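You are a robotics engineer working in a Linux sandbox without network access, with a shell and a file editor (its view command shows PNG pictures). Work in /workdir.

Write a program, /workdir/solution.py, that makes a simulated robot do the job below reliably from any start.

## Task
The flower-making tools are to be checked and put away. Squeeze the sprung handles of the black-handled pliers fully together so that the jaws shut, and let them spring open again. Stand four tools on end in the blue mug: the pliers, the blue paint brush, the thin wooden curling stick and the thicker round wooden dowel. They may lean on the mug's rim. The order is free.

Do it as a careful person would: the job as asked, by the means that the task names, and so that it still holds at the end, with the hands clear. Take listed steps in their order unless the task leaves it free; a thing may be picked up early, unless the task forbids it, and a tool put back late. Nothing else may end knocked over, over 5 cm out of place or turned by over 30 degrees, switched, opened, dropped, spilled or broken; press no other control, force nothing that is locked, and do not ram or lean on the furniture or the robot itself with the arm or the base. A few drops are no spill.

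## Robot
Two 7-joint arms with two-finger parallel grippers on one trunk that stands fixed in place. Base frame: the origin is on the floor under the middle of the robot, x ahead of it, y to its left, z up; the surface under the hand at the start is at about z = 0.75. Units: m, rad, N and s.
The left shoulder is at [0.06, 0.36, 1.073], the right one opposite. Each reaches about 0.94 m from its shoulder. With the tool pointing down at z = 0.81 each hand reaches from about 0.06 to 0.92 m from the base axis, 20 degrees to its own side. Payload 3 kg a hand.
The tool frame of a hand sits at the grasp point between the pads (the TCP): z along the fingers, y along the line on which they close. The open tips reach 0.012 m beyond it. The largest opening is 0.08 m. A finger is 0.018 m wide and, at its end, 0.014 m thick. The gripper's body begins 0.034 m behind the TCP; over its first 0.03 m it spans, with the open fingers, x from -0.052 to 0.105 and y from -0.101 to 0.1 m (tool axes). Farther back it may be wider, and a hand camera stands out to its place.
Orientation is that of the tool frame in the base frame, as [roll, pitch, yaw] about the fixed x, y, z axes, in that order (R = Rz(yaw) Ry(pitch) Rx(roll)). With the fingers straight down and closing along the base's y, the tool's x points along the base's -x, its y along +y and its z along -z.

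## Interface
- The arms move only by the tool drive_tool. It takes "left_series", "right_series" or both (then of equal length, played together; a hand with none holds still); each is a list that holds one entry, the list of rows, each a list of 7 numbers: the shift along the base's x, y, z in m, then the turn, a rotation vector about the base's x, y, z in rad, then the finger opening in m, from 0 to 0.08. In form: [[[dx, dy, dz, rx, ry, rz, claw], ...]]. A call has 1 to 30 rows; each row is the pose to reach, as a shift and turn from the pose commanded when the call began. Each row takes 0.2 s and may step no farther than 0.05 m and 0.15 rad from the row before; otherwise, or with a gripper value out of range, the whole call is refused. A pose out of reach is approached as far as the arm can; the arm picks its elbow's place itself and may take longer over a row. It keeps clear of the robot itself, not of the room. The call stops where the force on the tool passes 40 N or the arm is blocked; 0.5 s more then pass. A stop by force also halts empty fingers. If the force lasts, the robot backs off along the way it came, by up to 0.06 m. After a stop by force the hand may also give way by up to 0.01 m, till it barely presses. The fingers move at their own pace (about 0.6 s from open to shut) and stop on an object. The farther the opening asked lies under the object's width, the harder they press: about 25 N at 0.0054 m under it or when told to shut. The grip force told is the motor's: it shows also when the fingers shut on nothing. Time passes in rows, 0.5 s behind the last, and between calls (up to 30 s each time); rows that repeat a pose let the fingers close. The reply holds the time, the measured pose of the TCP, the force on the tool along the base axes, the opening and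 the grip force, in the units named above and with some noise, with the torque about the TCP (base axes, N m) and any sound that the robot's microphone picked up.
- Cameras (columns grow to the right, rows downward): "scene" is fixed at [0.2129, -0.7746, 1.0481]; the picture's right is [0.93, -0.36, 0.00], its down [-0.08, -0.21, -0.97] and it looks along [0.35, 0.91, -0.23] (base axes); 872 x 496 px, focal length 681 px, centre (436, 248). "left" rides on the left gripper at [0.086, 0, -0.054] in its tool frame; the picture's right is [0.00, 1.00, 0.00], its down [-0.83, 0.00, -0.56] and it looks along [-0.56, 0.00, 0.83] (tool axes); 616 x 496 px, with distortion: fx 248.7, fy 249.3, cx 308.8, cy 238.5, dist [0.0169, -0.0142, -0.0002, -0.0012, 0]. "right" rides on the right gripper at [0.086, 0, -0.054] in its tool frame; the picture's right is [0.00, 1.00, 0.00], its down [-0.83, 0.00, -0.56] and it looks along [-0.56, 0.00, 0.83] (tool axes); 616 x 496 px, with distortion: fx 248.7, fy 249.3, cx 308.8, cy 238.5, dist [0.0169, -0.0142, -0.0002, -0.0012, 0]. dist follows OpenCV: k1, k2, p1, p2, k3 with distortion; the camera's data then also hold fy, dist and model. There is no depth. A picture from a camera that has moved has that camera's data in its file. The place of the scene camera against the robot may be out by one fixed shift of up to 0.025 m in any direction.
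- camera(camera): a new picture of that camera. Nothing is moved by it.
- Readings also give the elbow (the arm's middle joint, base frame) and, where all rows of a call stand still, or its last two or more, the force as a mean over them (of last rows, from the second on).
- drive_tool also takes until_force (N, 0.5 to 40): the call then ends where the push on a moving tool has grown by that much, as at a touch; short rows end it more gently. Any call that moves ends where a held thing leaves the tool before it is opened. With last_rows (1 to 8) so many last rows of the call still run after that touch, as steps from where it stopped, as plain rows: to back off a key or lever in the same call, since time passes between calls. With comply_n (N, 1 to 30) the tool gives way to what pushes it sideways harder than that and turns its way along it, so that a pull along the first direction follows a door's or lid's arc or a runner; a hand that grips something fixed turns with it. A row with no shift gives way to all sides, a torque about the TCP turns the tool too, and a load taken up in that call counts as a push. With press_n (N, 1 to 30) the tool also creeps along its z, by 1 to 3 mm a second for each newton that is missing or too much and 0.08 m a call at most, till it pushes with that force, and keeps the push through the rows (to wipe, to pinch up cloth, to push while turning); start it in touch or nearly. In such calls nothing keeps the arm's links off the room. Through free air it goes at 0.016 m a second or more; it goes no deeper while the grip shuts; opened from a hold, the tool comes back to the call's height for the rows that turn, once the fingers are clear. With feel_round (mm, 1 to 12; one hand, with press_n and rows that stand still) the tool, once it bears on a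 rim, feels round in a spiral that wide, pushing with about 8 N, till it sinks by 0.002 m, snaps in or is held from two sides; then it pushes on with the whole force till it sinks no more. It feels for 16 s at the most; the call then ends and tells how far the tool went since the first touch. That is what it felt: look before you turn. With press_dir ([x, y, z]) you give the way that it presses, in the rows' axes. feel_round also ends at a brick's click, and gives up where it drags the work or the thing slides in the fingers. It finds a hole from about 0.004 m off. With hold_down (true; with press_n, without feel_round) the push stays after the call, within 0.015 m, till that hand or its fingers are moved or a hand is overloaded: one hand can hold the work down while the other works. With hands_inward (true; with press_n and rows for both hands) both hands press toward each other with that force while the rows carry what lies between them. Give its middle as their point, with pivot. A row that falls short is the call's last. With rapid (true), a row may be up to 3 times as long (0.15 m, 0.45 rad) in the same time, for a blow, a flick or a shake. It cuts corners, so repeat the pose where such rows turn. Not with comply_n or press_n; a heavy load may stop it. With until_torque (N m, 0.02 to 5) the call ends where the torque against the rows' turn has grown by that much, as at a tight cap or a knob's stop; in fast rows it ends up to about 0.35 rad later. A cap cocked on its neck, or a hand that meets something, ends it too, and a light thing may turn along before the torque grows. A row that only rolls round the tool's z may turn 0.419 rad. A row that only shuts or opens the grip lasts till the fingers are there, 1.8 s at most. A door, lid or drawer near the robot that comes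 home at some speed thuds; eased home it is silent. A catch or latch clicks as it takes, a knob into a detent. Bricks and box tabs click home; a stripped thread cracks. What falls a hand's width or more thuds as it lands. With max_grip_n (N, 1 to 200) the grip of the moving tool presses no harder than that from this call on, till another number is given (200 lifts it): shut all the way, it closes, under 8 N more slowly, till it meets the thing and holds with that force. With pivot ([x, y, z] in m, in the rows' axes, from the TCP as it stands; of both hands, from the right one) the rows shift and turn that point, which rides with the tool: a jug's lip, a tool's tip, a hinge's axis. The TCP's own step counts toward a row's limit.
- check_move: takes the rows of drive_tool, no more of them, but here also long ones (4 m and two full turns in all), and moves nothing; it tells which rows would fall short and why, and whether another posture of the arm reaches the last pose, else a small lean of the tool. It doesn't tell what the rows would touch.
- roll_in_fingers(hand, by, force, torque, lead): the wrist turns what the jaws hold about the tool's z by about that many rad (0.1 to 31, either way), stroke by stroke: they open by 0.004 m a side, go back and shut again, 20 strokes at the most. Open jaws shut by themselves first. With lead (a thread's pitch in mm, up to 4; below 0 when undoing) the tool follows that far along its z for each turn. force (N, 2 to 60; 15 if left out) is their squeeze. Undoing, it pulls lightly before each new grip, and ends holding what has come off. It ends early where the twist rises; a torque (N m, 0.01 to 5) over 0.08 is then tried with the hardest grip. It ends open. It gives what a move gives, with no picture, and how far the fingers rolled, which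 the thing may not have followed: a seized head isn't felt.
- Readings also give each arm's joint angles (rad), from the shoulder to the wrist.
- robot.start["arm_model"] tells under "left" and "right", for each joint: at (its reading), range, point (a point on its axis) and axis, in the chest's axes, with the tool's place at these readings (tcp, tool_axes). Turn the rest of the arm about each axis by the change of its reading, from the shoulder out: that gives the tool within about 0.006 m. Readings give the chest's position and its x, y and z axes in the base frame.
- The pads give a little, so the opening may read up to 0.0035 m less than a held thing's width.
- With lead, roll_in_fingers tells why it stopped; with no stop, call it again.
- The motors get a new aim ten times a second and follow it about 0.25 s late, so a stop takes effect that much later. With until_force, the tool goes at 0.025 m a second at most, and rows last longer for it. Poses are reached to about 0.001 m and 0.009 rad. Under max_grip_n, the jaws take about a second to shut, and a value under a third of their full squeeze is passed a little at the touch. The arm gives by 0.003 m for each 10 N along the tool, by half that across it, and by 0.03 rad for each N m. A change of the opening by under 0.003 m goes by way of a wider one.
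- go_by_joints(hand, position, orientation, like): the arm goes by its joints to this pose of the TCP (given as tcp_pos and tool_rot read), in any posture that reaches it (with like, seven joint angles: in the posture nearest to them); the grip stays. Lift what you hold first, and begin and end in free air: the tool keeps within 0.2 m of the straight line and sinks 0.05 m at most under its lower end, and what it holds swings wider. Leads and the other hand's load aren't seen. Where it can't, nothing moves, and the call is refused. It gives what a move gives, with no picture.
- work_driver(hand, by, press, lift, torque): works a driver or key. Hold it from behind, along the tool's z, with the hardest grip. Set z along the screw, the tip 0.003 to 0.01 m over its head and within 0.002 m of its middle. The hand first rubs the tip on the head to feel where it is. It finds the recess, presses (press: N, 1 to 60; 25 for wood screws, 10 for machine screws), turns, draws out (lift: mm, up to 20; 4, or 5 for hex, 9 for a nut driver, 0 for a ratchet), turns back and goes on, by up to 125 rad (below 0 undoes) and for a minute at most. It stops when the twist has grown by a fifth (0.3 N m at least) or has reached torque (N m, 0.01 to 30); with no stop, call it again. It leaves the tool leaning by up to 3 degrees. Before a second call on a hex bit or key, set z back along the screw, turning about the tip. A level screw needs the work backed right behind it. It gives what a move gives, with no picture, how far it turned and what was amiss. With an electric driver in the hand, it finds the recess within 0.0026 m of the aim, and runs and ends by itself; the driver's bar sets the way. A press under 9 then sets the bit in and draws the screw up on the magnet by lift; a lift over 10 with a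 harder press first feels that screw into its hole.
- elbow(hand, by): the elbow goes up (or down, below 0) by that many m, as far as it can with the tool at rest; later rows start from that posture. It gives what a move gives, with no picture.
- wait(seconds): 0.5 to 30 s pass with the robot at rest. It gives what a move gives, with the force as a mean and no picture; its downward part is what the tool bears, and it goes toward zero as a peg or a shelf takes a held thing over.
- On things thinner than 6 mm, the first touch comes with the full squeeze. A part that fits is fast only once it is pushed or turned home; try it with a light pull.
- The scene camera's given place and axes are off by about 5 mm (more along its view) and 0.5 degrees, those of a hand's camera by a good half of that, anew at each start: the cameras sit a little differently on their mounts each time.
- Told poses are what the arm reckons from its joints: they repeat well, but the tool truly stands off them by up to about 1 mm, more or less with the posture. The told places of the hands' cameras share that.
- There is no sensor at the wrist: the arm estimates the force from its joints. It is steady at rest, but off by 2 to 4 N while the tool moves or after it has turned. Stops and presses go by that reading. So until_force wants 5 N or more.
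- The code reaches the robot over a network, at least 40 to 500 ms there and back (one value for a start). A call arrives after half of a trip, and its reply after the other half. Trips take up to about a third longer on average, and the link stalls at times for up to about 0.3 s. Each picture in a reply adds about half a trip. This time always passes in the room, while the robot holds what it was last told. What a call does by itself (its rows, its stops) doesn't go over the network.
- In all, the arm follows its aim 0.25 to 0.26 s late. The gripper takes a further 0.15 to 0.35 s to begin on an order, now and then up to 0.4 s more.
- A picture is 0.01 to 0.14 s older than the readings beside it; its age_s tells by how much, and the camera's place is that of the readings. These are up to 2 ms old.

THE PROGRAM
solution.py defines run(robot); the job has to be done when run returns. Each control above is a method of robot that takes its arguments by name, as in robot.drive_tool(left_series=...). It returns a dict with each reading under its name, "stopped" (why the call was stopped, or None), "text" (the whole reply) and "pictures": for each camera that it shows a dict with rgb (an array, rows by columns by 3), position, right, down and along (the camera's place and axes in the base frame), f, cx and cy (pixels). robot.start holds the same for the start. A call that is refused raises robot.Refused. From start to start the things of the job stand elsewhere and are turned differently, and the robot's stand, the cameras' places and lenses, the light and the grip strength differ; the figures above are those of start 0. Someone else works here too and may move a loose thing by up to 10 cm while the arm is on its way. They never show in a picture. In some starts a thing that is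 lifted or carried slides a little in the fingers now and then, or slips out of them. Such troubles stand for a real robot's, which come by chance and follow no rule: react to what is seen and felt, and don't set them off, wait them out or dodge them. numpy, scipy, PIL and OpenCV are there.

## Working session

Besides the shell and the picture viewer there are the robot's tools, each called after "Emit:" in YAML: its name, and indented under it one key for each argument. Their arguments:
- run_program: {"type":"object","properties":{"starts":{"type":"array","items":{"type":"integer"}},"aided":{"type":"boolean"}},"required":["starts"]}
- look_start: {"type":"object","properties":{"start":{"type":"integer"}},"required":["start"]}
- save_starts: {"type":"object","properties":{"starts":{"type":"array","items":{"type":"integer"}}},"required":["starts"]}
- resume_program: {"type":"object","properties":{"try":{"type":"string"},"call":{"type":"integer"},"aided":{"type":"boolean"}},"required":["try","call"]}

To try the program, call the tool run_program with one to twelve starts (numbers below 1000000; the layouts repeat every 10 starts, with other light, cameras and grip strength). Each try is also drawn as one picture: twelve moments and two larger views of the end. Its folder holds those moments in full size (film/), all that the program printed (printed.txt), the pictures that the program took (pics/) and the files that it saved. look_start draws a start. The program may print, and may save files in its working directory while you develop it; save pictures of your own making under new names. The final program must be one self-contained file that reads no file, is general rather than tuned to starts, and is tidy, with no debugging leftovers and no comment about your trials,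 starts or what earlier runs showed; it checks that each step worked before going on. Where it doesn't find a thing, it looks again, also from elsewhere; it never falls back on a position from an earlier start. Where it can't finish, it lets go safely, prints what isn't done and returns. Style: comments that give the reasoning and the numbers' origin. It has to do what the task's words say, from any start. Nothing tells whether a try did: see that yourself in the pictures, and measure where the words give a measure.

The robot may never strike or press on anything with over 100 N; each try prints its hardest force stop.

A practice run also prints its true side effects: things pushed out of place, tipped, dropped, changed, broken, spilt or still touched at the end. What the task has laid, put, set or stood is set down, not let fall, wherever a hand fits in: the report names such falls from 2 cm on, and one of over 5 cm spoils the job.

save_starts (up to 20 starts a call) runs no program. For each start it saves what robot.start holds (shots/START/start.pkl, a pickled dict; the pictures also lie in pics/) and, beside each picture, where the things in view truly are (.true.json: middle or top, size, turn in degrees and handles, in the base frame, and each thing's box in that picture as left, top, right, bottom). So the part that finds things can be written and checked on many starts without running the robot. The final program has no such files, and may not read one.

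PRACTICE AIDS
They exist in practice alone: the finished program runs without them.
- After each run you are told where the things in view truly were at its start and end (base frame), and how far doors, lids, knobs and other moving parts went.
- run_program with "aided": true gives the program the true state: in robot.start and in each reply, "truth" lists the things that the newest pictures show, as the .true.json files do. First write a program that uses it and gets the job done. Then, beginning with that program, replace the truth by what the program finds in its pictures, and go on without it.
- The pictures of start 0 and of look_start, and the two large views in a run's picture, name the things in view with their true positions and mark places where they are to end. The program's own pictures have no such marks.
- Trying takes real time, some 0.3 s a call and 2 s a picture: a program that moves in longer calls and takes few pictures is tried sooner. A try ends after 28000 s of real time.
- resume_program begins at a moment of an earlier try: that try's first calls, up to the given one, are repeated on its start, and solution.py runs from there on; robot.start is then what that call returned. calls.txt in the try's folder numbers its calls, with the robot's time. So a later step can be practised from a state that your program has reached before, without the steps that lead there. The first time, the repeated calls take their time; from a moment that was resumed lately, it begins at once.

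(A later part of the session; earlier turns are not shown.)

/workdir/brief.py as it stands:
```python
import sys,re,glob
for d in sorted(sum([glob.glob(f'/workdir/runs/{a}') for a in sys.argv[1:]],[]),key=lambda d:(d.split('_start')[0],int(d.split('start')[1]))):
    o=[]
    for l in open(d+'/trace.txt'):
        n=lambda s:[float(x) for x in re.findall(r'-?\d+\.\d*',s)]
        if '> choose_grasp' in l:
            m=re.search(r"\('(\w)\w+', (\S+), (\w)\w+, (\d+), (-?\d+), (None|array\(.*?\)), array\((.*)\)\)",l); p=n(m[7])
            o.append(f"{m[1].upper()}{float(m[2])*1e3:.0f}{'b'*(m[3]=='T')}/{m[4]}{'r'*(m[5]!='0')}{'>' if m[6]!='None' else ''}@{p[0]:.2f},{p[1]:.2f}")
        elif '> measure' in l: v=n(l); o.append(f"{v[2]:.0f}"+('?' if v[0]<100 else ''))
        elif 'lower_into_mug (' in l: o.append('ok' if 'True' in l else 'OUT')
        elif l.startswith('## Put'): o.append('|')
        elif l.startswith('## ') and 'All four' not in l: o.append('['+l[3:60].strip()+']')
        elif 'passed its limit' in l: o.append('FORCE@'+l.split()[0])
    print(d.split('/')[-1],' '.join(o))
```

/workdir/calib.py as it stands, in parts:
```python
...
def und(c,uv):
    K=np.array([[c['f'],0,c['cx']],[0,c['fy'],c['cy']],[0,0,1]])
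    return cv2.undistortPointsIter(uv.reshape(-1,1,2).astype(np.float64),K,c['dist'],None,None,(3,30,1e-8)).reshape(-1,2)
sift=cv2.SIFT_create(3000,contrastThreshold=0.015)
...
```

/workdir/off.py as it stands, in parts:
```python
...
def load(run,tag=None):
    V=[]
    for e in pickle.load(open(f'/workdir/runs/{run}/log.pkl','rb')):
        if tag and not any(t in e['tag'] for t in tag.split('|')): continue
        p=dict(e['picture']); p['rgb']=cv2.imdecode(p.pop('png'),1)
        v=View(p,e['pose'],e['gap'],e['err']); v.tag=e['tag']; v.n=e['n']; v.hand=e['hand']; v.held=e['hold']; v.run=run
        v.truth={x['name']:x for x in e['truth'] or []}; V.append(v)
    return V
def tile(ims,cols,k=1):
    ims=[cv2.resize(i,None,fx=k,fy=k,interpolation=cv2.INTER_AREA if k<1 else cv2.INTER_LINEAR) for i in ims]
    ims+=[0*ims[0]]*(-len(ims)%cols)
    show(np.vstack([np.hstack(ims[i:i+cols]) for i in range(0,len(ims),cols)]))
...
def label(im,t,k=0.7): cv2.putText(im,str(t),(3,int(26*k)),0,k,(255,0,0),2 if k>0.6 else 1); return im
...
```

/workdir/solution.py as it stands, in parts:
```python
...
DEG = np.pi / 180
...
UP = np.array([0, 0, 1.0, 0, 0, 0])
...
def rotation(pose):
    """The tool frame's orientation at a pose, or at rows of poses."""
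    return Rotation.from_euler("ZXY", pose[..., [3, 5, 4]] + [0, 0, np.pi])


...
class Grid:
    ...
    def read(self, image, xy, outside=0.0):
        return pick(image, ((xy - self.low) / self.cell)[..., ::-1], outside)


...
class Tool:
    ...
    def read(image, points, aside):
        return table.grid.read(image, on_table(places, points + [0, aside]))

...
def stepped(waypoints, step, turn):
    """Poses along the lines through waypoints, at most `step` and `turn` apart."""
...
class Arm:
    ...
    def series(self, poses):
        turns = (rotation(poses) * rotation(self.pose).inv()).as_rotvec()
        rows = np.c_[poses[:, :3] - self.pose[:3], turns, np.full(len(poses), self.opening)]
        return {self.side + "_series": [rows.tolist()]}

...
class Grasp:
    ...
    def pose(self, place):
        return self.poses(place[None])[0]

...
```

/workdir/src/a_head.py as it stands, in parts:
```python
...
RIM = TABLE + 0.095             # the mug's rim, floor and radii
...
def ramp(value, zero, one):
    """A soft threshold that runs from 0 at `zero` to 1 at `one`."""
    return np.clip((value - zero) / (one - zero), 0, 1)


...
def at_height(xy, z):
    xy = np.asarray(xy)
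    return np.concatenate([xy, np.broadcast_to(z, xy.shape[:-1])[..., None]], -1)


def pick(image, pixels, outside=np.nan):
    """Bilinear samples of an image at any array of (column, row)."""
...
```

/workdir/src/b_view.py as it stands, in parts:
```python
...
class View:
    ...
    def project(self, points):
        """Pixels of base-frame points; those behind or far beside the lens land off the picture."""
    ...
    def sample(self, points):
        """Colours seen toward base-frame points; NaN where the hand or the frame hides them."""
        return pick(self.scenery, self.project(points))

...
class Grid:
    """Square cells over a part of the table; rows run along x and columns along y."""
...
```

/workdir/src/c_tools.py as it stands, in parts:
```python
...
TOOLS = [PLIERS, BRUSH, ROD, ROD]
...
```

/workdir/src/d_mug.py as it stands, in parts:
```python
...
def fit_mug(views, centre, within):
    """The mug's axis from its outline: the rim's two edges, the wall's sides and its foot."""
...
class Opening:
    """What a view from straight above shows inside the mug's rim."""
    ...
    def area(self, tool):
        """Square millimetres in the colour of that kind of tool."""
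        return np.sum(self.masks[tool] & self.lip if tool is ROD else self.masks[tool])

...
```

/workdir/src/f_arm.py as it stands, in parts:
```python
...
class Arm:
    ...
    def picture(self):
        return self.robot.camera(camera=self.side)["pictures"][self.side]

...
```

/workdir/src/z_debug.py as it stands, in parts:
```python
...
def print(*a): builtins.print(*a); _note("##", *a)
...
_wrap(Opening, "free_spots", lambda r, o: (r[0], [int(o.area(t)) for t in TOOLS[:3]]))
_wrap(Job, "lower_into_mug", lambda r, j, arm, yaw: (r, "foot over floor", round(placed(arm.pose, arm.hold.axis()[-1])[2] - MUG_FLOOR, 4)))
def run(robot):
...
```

View /tmp/m.png

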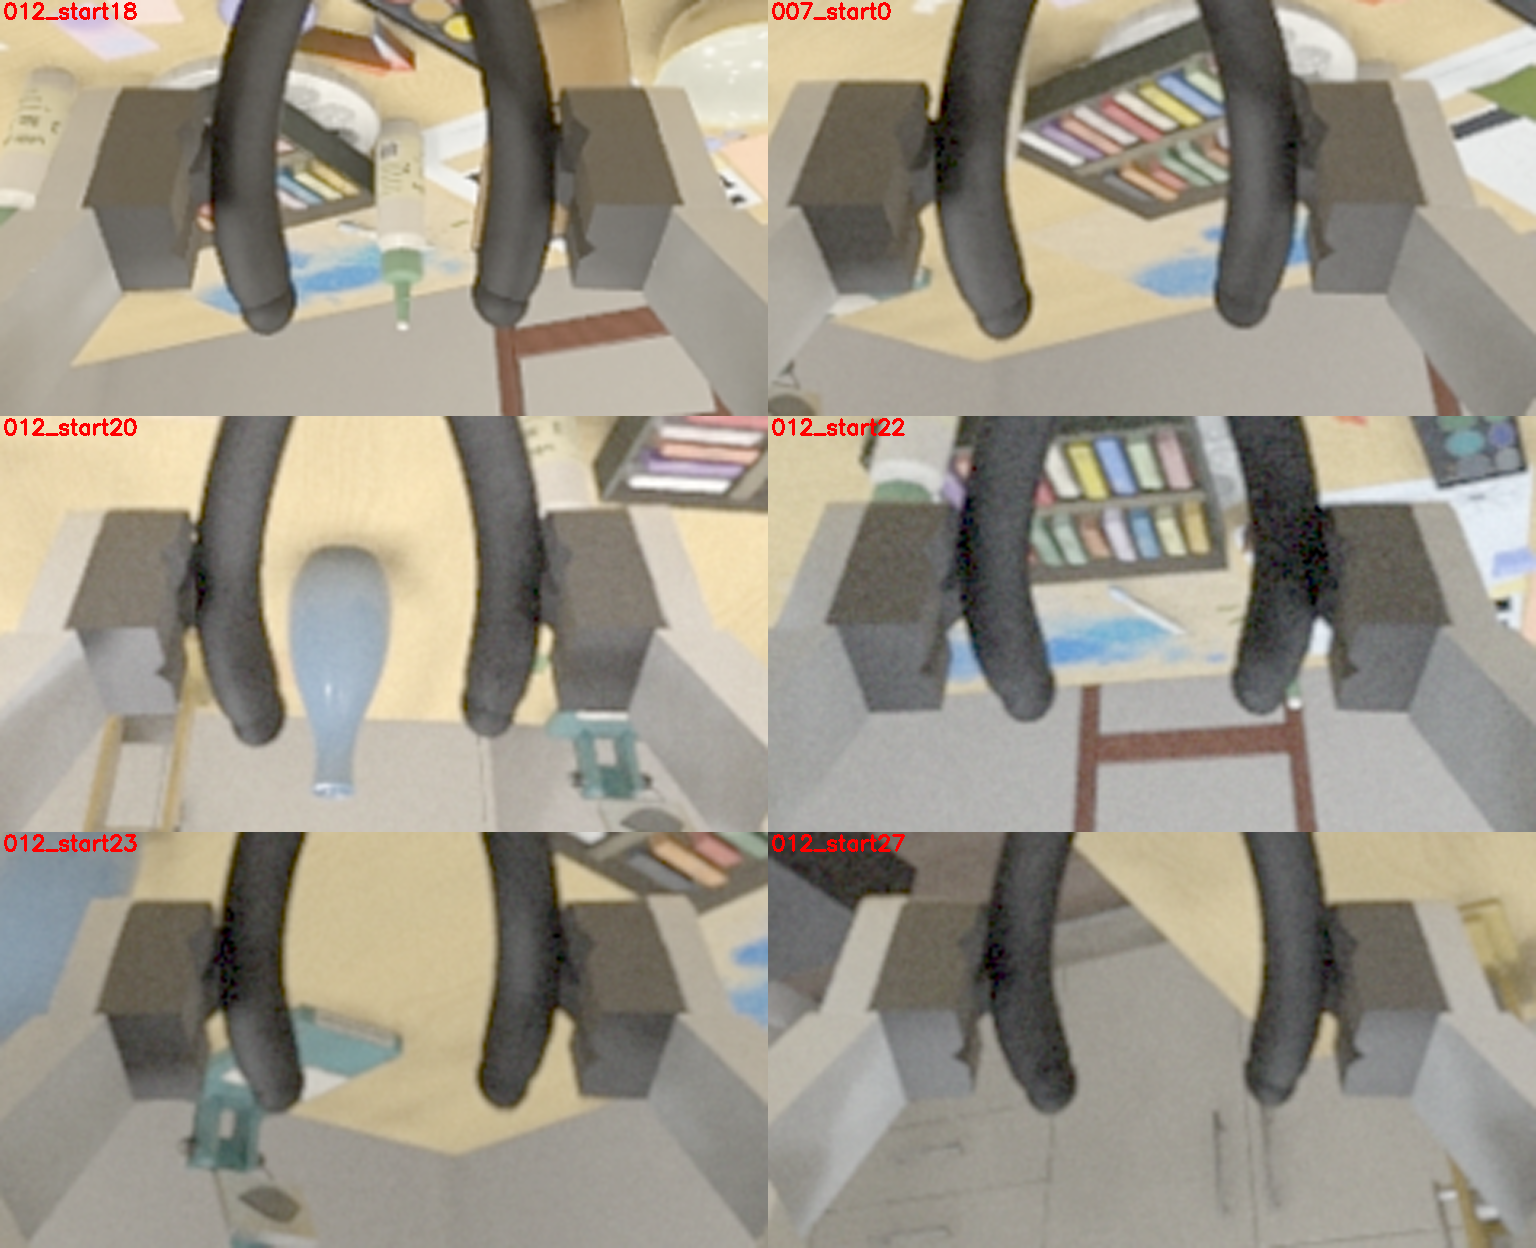

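```bash
cd /workdir && python3 brief.py '007*' '010*' | cut -c1-330; tail -40 runs/009_start0/solution.py; cat runs/009_start0/printed.txt runs/008_start0/printed.txt | cut -c1-200; sed -n 46,56p runs/012_start18/calls.txt
```

```text
007_start0 | L-44/30@0.60,0.27 30 [Trouble: it slipped out of the fingers.] | L-38/40@0.46,0.16 40 40 | L-47/40@0.48,0.46 41 40 | R-47/30@0.59,-0.31 32 34 | [Trouble: no hand can take it where it lies.] | [Trouble: no hand can take it where it lies.] [Not done: a pliers is not in the mug]
007_start1 | R18b/0>@0.63,-0.11 L-44/30@0.67,-0.00 29 30 | L-38/20@0.58,0.21 20 21 | R0/0>@0.60,-0.52 R-47/40@0.55,-0.40 44 44 | L-47/40@0.44,0.35 46 46
007_start2 | L-44/30@0.50,0.14 29 30 | L-38/40@0.52,0.35 39 39 | R-47/20@0.52,-0.43 18 [Trouble: the right hand fell short of its aim.] | R-62/40@0.58,-0.35 40 39 | R-47/30@0.61,0.14 26 30
007_start3 | L-44/30@0.40,-0.08 31 32 | R-38/30@0.42,0.13 32 32 [Trouble: the right hand fell short of its aim.] | R-38/30@0.41,0.13 34 33 [Trouble: the right hand fell short of its aim.] | R-47/40@0.47,0.30 42 44 | R-47/40@0.50,-0.42 40 40 [Not done: a paint brush is not in the mug]
010_start4 | L-44/30@0.55,0.01 30 28 29 ok | L-38/40@0.63,0.28 38 39 39 ok | R-47/30@0.60,-0.36 30 33 33 ok | L-47/30@0.62,0.49 34 35 35 ok [Trouble: no upright blue mug is to be seen.]
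010_start5 | R-44/30@0.55,0.03 34 35 35 ok | L-38/20@0.61,0.20 19 22 22 ok | L-47/40@0.58,0.51 47 47 46 ok | R-47/30@0.77,-0.36 29 31 31 ok
010_start6 | L-44/20@0.59,0.21 20 21 21 ok | R0/0>@0.48,-0.02 R-38/40@0.50,-0.16 40 41 42 ok | L-47/40@0.41,0.27 41 41 41 ok | R-47/40@0.64,-0.36 40 40 41 OUT 41 40 40 ok
010_start7 | L-44/20@0.52,0.14 20 21 20 ok | L-38/40@0.57,0.25 40 40 39 ok | R-47/40@0.48,-0.12 40 40 39 ok | L-47/40@0.52,0.40 41 41 41 OUT 40 40 39 ok
010_start8 | R-44/30@0.55,-0.18 36 35 35 ok | [Trouble: no hand can take it where it lies.] | [Trouble: no hand can take it where it lies.] | [Trouble: no hand can take it where it lies.] | [Trouble: no hand can take it where it lies.] | L-38/30@0.64,0.13 32 31 32 ok | R-47/20@0.54,0.24 22 23 23 ok | R-47/20@0.70,-0.31 FORCE@247
010_start9 | L-44/30@0.51,-0.15 30 30 31 ok | L-38/40@0.48,0.17 43 43 43 ok | L-47/30@0.64,0.50 32 34 33 ok | R-47/0r>@0.86,-0.40 R-47/40@0.71,-0.36 40 42 42 ok
010_start10 | L-44/30@0.60,0.26 29 30 30 ok | L-38/40@0.46,0.16 41 41 42 ok | L-47/40@0.48,0.46 41 41 41 ok | R-47/20@0.59,-0.31 20 20 18 ok
010_start11 | R18b/30>@0.63,-0.11 R-44/30@0.59,-0.32 31 30 31 ok | L-38/20@0.58,0.21 19 20 22 ok | R0/0>@0.60,-0.53 R-47/40@0.55,-0.36 40 43 OUT 44 45 45 ok | L-47/40@0.44,0.35 42 42 42 ok
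010_start12 | L-44/30@0.50,0.14 29 24 34 ok | L-38/20@0.52,0.35 19 18 19 ok | R-47/20@0.52,-0.44 20 22 23 ok | R-47/30@0.60,0.14 30 28 29 ok
010_start13 | L-44/30@0.40,-0.07 29 29 30? ok | R-38/30@0.42,0.13 33 32 33 ok | R-47/40@0.49,-0.42 39 39 39 OUT 40 40 39 ok | R-47/40@0.47,0.30 43 43 57? OUT 40 42 43 ok [Trouble: no upright blue mug is to be seen.]
        """How awkward poses are: 0 with reach and room to spare, infinite if impossible."""
        strain, clearance = self.strain(poses), self.clearance(room, poses, opening, mug)
        return np.where((strain < 1) & (clearance > 0.003),
                        strain ** 2 + 4 * ramp(clearance, 0.035, 0) ** 3, np.inf)

    def route(self, room, start, goal, hold=None):
        """Waypoints up, across and down. The lowest clear way is best: a slip then falls least."""
        def drawn_in(pose):             # to the middle of the arm's reach, where it turns freely
            return np.r_[self.shoulder[:2] + 0.56 * heading(self.bearing(pose)), pose[2:]]

        routes = []
        for height, detour in itertools.product(TABLE + np.arange(0.07, 0.4, 0.04), (0, 1)):
            up, over = (pose + UP * max(0, height - pose[2]) for pose in (start, goal))
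            across = [up, drawn_in(up), drawn_in(over), over] if detour else [up, over]
            poses = stepped([up, *across], 0.02, 0.12)
            clearance = self.clearance(room, poses, 0.08).min()
            if hold:
                tool = poses[:, None, :3] + hold.axis() @ rotation(poses).inv().as_matrix()
                beside = np.min([room.from_things(tool), room.from_mug(tool),
                                 room.from_contents(tool) + 0.03])
                clearance = min(clearance, beside - 0.01, tool[..., 2].min() - TABLE - 0.015)
            faults = 50 * max(0, 0.035 - clearance) + 2 * max(0, self.strain(poses).max() - 0.85)
            routes.append((faults + height + 0.1 * detour, [*across, goal]))
        waypoints = min(routes, key=lambda route: route[0])[1]
        return [b for a, b in zip([start, *waypoints], waypoints) if b is goal or np.any(a != b)]

    def travel(self, room, goal):
        self.go(*self.route(room, self.pose, goal, self.hold))


def run(robot):
    np.set_printoptions(suppress=True, precision=4, linewidth=200)
    arm = Arm(robot, "left"); arm.opening = 0
    goal = np.r_[arm.pose[:4], -65*DEG, 0]
    for p in np.r_[np.linspace(arm.pose, goal, 5)[1:], [goal]*2]:
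        r = robot.drive_tool(**arm.series(stepped([arm.pose, p], 0.035, 0.11))); arm.read(r, p[3])
        c = robot.camera(camera="left")
        T = {t["name"]: t for t in c["truth"]}
        pv = T.get("pliers handle", {}).get("pivot")
        print(r["time_s"], arm.pose, arm.gap, r["left_grip_force"], r["stopped"], r.get("heard"), pv and rotation(arm.pose).inv().apply(pv - arm.pose[:3]))
67.8 [ 0.6133  0.0159  0.9853 -0.678  -0.412   0.0015] 0.0447 24.7 None None [ 0.0483 -0.0029  0.0414]
69.1 [ 0.6139  0.015   0.9839 -0.6786 -0.658   0.0052] 0.0447 25.0 None None [ 0.0482 -0.0031  0.041 ]
70.5 [ 0.6127  0.0152  0.985  -0.6784 -0.895  -0.0079] 0.0447 24.7 None None [ 0.0479 -0.0032  0.0411]
71.8 [ 0.6143  0.0151  0.9848 -0.677  -1.025  -0.0008] 0.0447 24.6 None None [ 0.0476 -0.0035  0.0408]
72.8 [ 0.6143  0.015   0.986  -0.677  -1.023  -0.0008] 0.0447 24.5 None None [ 0.0477 -0.0034  0.0409]
73.7 [ 0.6143  0.0151  0.986  -0.677  -1.023  -0.0008] 0.0447 24.2 None None [ 0.0476 -0.0035  0.041 ]
67.6 [ 0.623  -0.0161  0.9901 -0.6768 -0.35   -0.0006] 0.0447 24.7 None None [ 0.048  -0.0029  0.0411]
68.8 [ 0.631  -0.0481  0.993  -0.6818 -0.524   0.0031] 0.0447 25.0 None None [ 0.0482 -0.0029  0.0414]
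69.9 [ 0.6404 -0.0785  0.9999 -0.6813 -0.696   0.0028] 0.0445 24.5 None None [ 0.0461 -0.003   0.046 ]
71.6 [ 0.6491 -0.1106  1.0039 -0.6818 -0.873  -0.001 ] 0.0 19.5 stopped in row 2 (left hand): the held thing left the tool; the commanded pose is now the measured one thud [ 0.0998 -0.0696  0.2684]
72.5 [ 0.6492 -0.1105  1.0039 -0.6818 -0.873  -0.001 ] 0.0 20.1 stopped in row 1 (left hand): the held thing left the tool; the commanded pose is now the measured one None [ 0.0998 -0.0697  0.2684]
73.4 [ 0.6492 -0.1105  1.0039 -0.6818 -0.873  -0.001 ] 0.0 19.8 None None [ 0.0998 -0.0697  0.2684]
46 63.1 s drive_tool
47 65.6 s drive_tool
48 66.5 s drive_tool
49 68.3 s drive_tool
50 68.5 s check_move
51 72.0 s drive_tool
52 72.2 s camera
53 73.9 s check_move
54 76.6 s drive_tool
55 78.1 s drive_tool
56 79.6 s drive_tool
```

```bash
cd /workdir && ls shots shots/8 shots/8/pics; cat > /tmp/a.py <<'E'
from off import *
import json,re
for d in sorted(glob.glob('runs/007*')+glob.glob('runs/010*')+glob.glob('runs/012*')):
    s=int(d.split('start')[1]); T={}
    for f in glob.glob(f'shots/{s%10}/pics/*.true.json'):
        j=json.load(open(f)); j=j if isinstance(j,list) else j.get('things',j.get('truth'))
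        T.update({x['name']:x for x in j})
    P=[np.array(T[n].get('centre',T[n].get('top'))[:2]) for n in T if any(k in n for k in('pliers','paint brush','curling','dowel','spare mug')) and ('centre' in T[n] or 'top' in T[n])]
    out=[]
    for l in open(d+'/trace.txt'):
        if '> find_lying' in l or '> find_mug' in l:
            for m in re.findall(r'array\(\[([^\]]*)\]',l):
                p=np.array([float(x) for x in m.split(',')])[:2]; out.append(int(1e3*min(np.linalg.norm(p-q) for q in P)))
    print(d,len(P),out[:5],sorted(set(o for o in out if o>12)))
E
python3 /tmp/a.py
```

```text
shots:
0
1
10
11
12
13
14
15
16
17
18
19
2
3
4
5
6
7
8
9

shots/8:
pics
start.pkl

shots/8/pics:
000_left.json
000_left.png
000_left.true.json
000_right.json
000_right.png
000_right.true.json
000_scene.json
000_scene.png
000_scene.true.json
runs/007_start0 6 [12, 2, 2, 2, 12] [13, 243]
runs/007_start1 6 [14, 0, 2, 1, 11] [14, 123, 124, 137]
runs/007_start2 6 [10, 2, 1, 1, 11] [104, 105]
runs/007_start3 6 [12, 3, 2, 1, 11] []
runs/010_start10 6 [11, 0, 1, 2, 11] []
runs/010_start11 6 [11, 1, 2, 1, 11] [175, 195]
runs/010_start12 6 [10, 0, 1, 3, 10] []
runs/010_start13 6 [10, 4, 3, 3, 11] []
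runs/010_start4 6 [12, 0, 2, 3, 10] []
runs/010_start5 6 [12, 1, 1, 4, 11] []
runs/010_start6 6 [12, 3, 2, 1, 11] [142]
runs/010_start7 6 [12, 3, 3, 2, 11] [13]
runs/010_start8 6 [9, 1, 4, 5, 10] []
runs/010_start9 6 [13, 5, 3, 7, 10] [13, 156]
runs/012_start18 6 [9, 4, 2, 0, 10] [143, 144]
runs/012_start20 6 [12, 1, 1, 1, 11] []
runs/012_start21 6 [12, 1, 3, 1, 13] [13, 134, 136, 169, 170]
runs/012_start22 6 [10, 1, 2, 1, 12] []
runs/012_start23 6 [11, 0, 0, 1, 10] [123, 517]
runs/012_start24 6 [11, 3, 3, 2, 11] []
runs/012_start25 6 [15, 6, 4, 1, 13] [13, 15]
runs/012_start26 6 [12, 2, 1, 0, 10] [142, 143]
runs/012_start27 6 [12, 2, 2, 1, 11] []
runs/012_start29 6 [13, 2, 0, 0, 11] [13, 192, 193]
```

```bash
cd /workdir && cat > /tmp/e.py <<'E'

def run(robot):
    np.set_printoptions(suppress=True, precision=4, linewidth=200)
    arm = Arm(robot, "right"); arm.opening = 0
    y = arm.pose[3]
    a = np.r_[0.5, -0.2, 0.93, y, -45*DEG, 0]; b = np.r_[0.5, 0.05, 0.93, y, -45*DEG, 0]
    up = arm.pose + 0.16*UP
    for p in np.r_[[up, a], stepped([a, b, a, b, a], 0.065, 1)]:
        r = robot.drive_tool(**arm.series(stepped([arm.pose, p], 0.035, 0.11))); arm.read(r, p[3])
        c = robot.camera(camera="right")
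        T = {t["name"]: t for t in c["truth"]}
        pv = T.get("pliers handle", {}).get("pivot")
        print(r["time_s"], arm.pose, arm.gap, r["right_grip_force"], r["stopped"], r.get("heard"), pv, pv and rotation(arm.pose).inv().apply(pv - arm.pose[:3]))
        if arm.gap < 0.01: break
E
cat src/[a-f]_*.py /tmp/e.py > solution.py
```

```text
(no output)
```

Emit:
resume_program:
  try: "012_start18"
  call: 49
  aided: true

```text
start 18: the program ran to its end; ended at 84 s after 16 calls; force stops 0; side effects: none; picture: runs/013_start18/film.png
truly, at the start (base frame, m): pliers handle middle [0.566, -0.186, 0.754], turned to -0.0 degrees (shut 0.0, open 14.0); black-handled pliers middle [0.539, -0.185, 0.755], turned 113.0 degrees; spare mug top [0.696, -0.036, 0.757], turned 27.0 degrees; blue paint brush middle [0.639, 0.131, 0.754], turned -95.0 degrees; wooden curling stick middle [0.539, 0.242, 0.754], turned 131.0 degrees; long wooden dowel middle [0.706, -0.303, 0.755], turned -163.0 degrees; glue nozzle cap middle [0.875, -0.317, 0.862], turned -105.0 degrees; grey backing card middle [0.79, 0.3, 0.75], turned 174.0 degrees; masking tape middle [0.8, 0.13, 0.762], turned 180.0 degrees; number 3 glue bottle middle [0.875, -0.317, 0.796], turned -105.0 degrees; blue mug middle [0.712, -0.028, 0.797], turned 27.0 degrees; black wax crayon middle [0.799, -0.126, 0.757], turned 13.0 degrees; pale pink crepe paper scrap middle [0.845, -0.205, 0.751], its own corners [[0.873, -0.198, 0.75], [0.838, -0.181, 0.75], [0.812, -0.214, 0.75], [0.857, -0.229, 0.75]], 100% lying open; lilac crepe paper swatch middle [0.854, -0.25, 0.75], its own corners [[0.887, -0.231, 0.75], [0.826, -0.231, 0.75], [0.823, -0.264, 0.75], [0.879, -0.273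, 0.75]], 100% lying open; blue bottle vase middle [0.78, -0.55, 0.823], turned 180.0 degrees; purple pastel pan middle [0.88, -0.138, 0.756], turned 180.0 degrees
truly, at the end (base frame, m): pliers handle middle [0.567, -0.138, 0.755], turned to -0.0 degrees (shut 0.0, open 14.0); black-handled pliers middle [0.586, -0.12, 0.755], turned 110.0 degrees; spare mug top [0.696, -0.036, 0.757], turned 27.0 degrees; blue paint brush middle [0.639, 0.131, 0.754], turned -95.0 degrees; wooden curling stick middle [0.539, 0.242, 0.754], turned 131.0 degrees; long wooden dowel middle [0.706, -0.303, 0.755], turned -163.0 degrees; blue mug middle [0.712, -0.028, 0.797], turned 27.0 degrees; black wax crayon middle [0.799, -0.126, 0.757], turned 13.0 degrees; pale pink crepe paper scrap middle [0.831, -0.046, 0.752], its own corners [[0.851, -0.023, 0.752], [0.829, -0.002, 0.754], [0.805, -0.076, 0.75], [0.843, -0.083, 0.751]], 100% lying open; masking tape middle [0.8, 0.13, 0.762], turned 180.0 degrees; pale pink crepe paper scrap middle [0.845, -0.205, 0.751], its own corners [[0.873, -0.198, 0.75], [0.838, -0.181, 0.75], [0.812, -0.214, 0.75], [0.857, -0.229, 0.75]], 100% lying open; pale pink crepe paper scrap middle [0.865, 0.038, 0.753], its own corners [[0.888, 0.046, 0.75], [0.857, 0.071, 0.753], [0.843, 0.029, 0.762], [0.872, 0.006, 0.75]], 100% lying open; purple pastel pan middle [0.88, -0.138, 0.756], turned 180.0 degrees; lilac crepe paper swatch middle [0.854, -0.25, 0.75], its own corners [[0.887, -0.231, 0.75], [0.826, -0.231, 0.75], [0.823, -0.264, 0.75], [0.879, -0.273, 0.75]], 100% lying open; plywood table sign middle [0.913, 0.018, 0.835], turned 83.0 degrees
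truly, parts that move: pliers handle turns from 0 (shut) to 14 (open) degrees: -0 at the start, -0 to 14 on the way, -0 at the end
70.0 [ 0.5629 -0.2166  0.926  -1.1578  0.522  -0.0014] 0.0447 20.9 None None [0.537, -0.159, 0.915] [ 0.0493 -0.0006  0.041 ]
74.8 [ 0.501  -0.2006  0.9302 -1.163  -0.782  -0.0004] 0.0447 20.9 None None [0.5, -0.202, 0.864] [ 0.046  -0.0014  0.0476]
76.1 [ 0.4997 -0.1367  0.9297 -1.1602 -0.791   0.0004] 0.0448 20.8 None None [0.498, -0.138, 0.864] [ 0.0464 -0.0021  0.0466]
77.5 [ 0.5002 -0.0757  0.9297 -1.1601 -0.784  -0.0025] 0.0448 21.0 None None [0.499, -0.077, 0.864] [ 0.0459 -0.0015  0.047 ]
78.8 [ 0.5    -0.0124  0.9305 -1.1517 -0.784  -0.0011] 0.0448 21.5 None None [0.498, -0.014, 0.865] [ 0.0458 -0.0024  0.0468]
80.2 [ 0.4994  0.0499  0.9295 -1.1601 -0.784   0.0025] 0.0448 20.7 None None [0.498, 0.048, 0.864] [ 0.0454 -0.0022  0.0472]
81.5 [ 0.5001 -0.012   0.93   -1.1615 -0.784   0.0061] 0.0448 20.7 None None [0.499, -0.015, 0.864] [ 0.045  -0.0026  0.0484]
83.2 [ 0.5001 -0.0759  0.9302 -1.1587 -0.785  -0.0011] 0.0 16.3 stopped in row 2 (right hand): the held thing left the tool; the commanded pose is now the measured one thud [0.57, -0.104, 0.755] [0.0858 0.053  0.1619]
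```

```bash
cd /workdir && cat > /tmp/a.py <<'E'
from off import *
ims=[]
for r in ['012_start21','012_start22','012_start23','012_start25']:
    V=load(r,'new_in_mug')
    for v in V[:5]:
        c=v.origin[:2]; m,_=fit_mug([v],c,0.025)
        g=Grid([-0.06]*2,[0.06]*2,0.0004)
        im=pick(v.picture['rgb'],v.project(at_height(m+g.xy,RIM)),0)
        o=Opening(v,np.r_[m,0])
        ims.append(label(np.ascontiguousarray(im),f"{r[-2:]} {v.n} {[int(o.area(t)) for t in TOOLS[:3]]}",0.6))
    ims+=[0*ims[0]]*(-len(ims)%5)
tile(ims,5)
E
python3 /tmp/a.py; grep -h "lower_into_mug (" runs/012_start21/trace.txt runs/012_start22/trace.txt runs/012_start23/trace.txt | tr -d '\n' | sed 's/   > lower_into_mug//g; s/foot over floor//g; s/np.float64//g'
```

```text
 (True, '', (-0.0014)) (True, '', (0.003)) (False, '', (0.1642)) (True, '', (-0.0011)) (False, '', (0.1863)) (False, '', (0.1866)) (False, '', (0.1899)) (False, '', (0.189)) (True, '', (-0.003)) (True, '', (0.0004)) (True, '', (-0.0002)) (True, '', (0.0047)) (True, '', (-0.0045)) (True, '', (-0.0011)) (True, '', (-0.0036)) (True, '', (-0.0037)) (False, '', (0.1865)) (False, '', (0.1862)) (True, '', (-0.0009))<string>:396: RuntimeWarning: divide by zero encountered in scalar divide
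```

View /tmp/m.png

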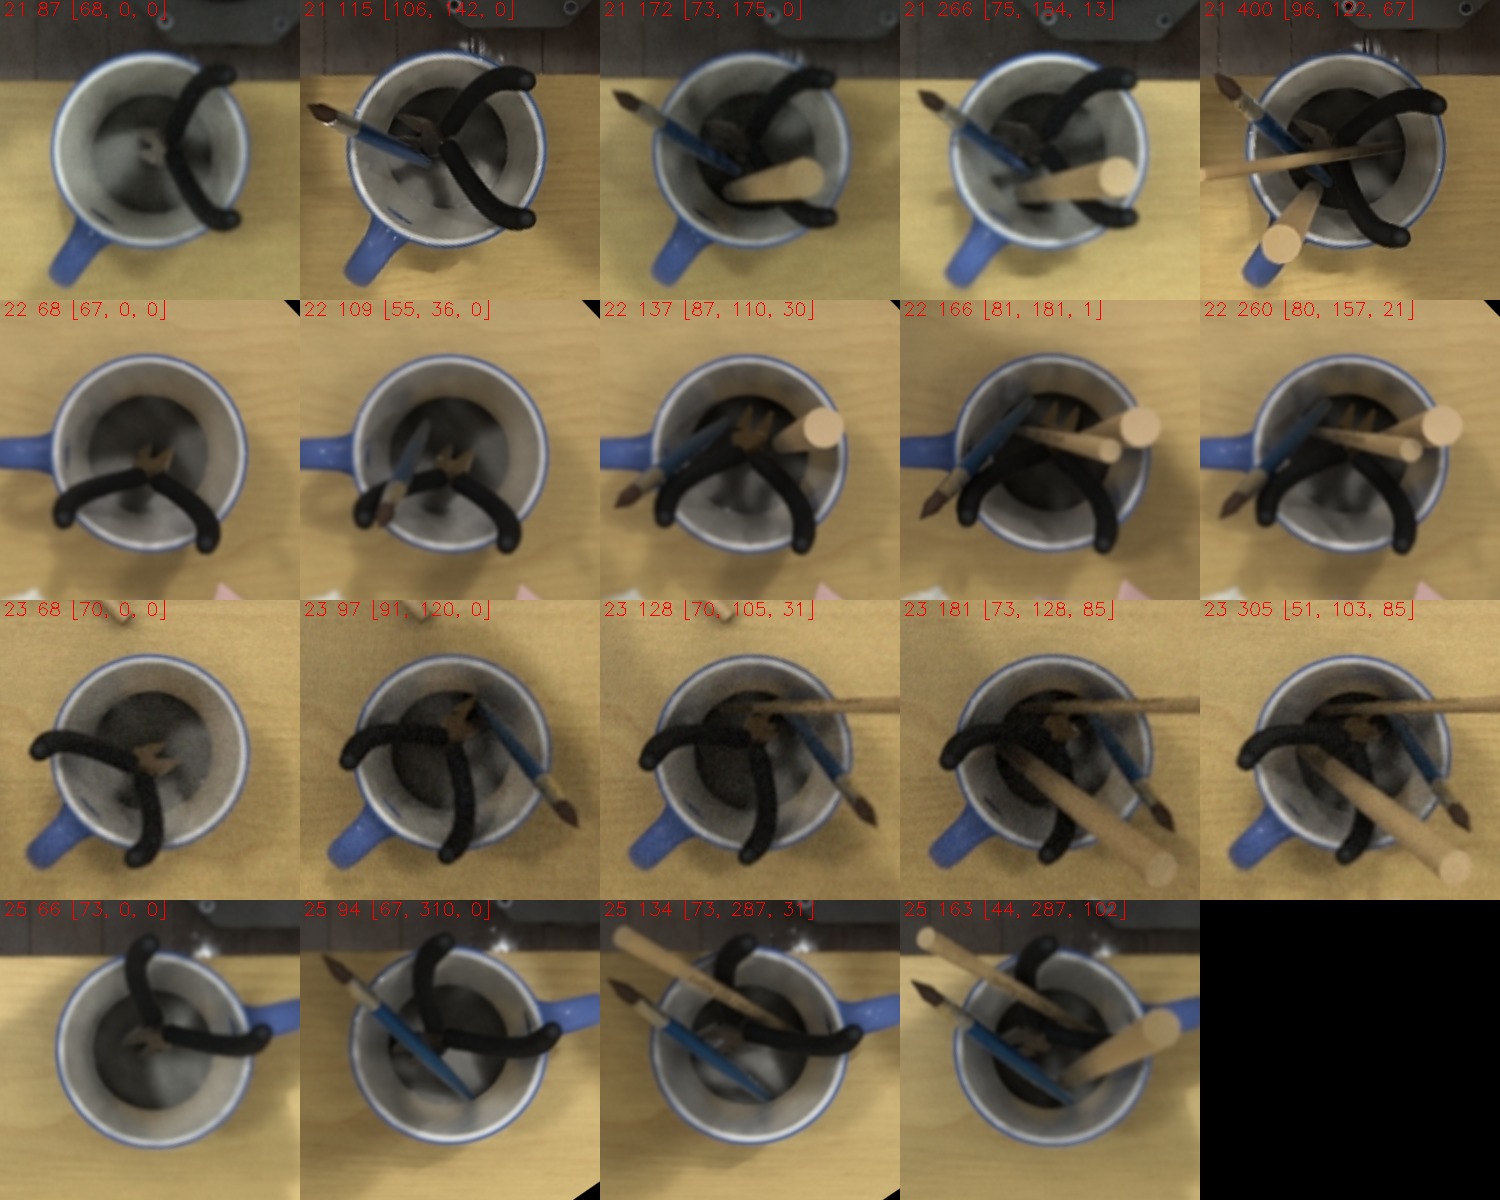

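```bash
cd /workdir && cat > /tmp/a.py <<'E'
from off import *
import warnings; warnings.simplefilter('ignore')
D=[]
for d in sorted(glob.glob('runs/010*')+glob.glob('runs/012*')):
    r=d[5:]
    for v in load(r,'new_in_mug|look_into|inspect'):
        m,_=fit_mug([v],v.origin[:2]+1e-4,0.025)
        g=Grid([-0.04]*2,[0.04]*2,0.001)
        D.append((r,v.n,v.tag,np.nan_to_num(v.sample(at_height(m+g.xy,RIM)))))
pickle.dump(D,open('/tmp/tops.pkl','wb')); print(len(D),set(d[2] for d in D))
E
python3 /tmp/a.py; cat > /tmp/b.py <<'E'
from off import *
D=pickle.load(open('/tmp/tops.pkl','rb'))
g=Grid([-0.04]*2,[0.04]*2,0.001); R=np.linalg.norm(g.xy,axis=-1); lip=(R>0.032)&(R<0.037)
ims=[];last=None
for r,n,t,c in D:
    l,re,b=np.moveaxis(c-np.median(c[lip],0),-1,0)
    if r!=last: print('\n',r,end=' ')
    last=r
    print([int(((R<0.037)&(b-re<th)&(l>lt)).sum()) for th,lt in((-0.45,-0.6),(-0.4,-0.3))],end=' ')
    im=np.stack([ramp(re-b,0.1,0.7),ramp(re-b,0.1,0.7)*ramp(l,-0.8,0),ramp(re,0.05,0.3)*0],-1)*(R<0.037)[...,None]
    ims.append((im*255).astype(np.uint8))
tile(ims,12,1.6)
E
python3 /tmp/b.py
```

```text
42 {'picture<look<new_in_mug<put_away', 'picture<look<new_in_mug'}

 012_start18 [0, 0] [0, 44] [0, 60] 
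 012_start20 [0, 0] [0, 0] [0, 25] [10, 177] 
 012_start21 [0, 0] [0, 0] [97, 230] [98, 187] [0, 13] 
 012_start22 [0, 0] [1, 0] [3, 48] [65, 159] [81, 215] 
 012_start23 [0, 0] [0, 0] [3, 24] [17, 197] [0, 178] 
 012_start24 [0, 0] [0, 0] [0, 46] [1, 102] 
 012_start25 [0, 0] [0, 0] [10, 75] [196, 288] 
 012_start26 [0, 0] [0, 0] [4, 219] [4, 222] 
 012_start27 [0, 0] [0, 0] [22, 117] [98, 200] 
 012_start29 [0, 0] [0, 0] [48, 210] [172, 298] 
```

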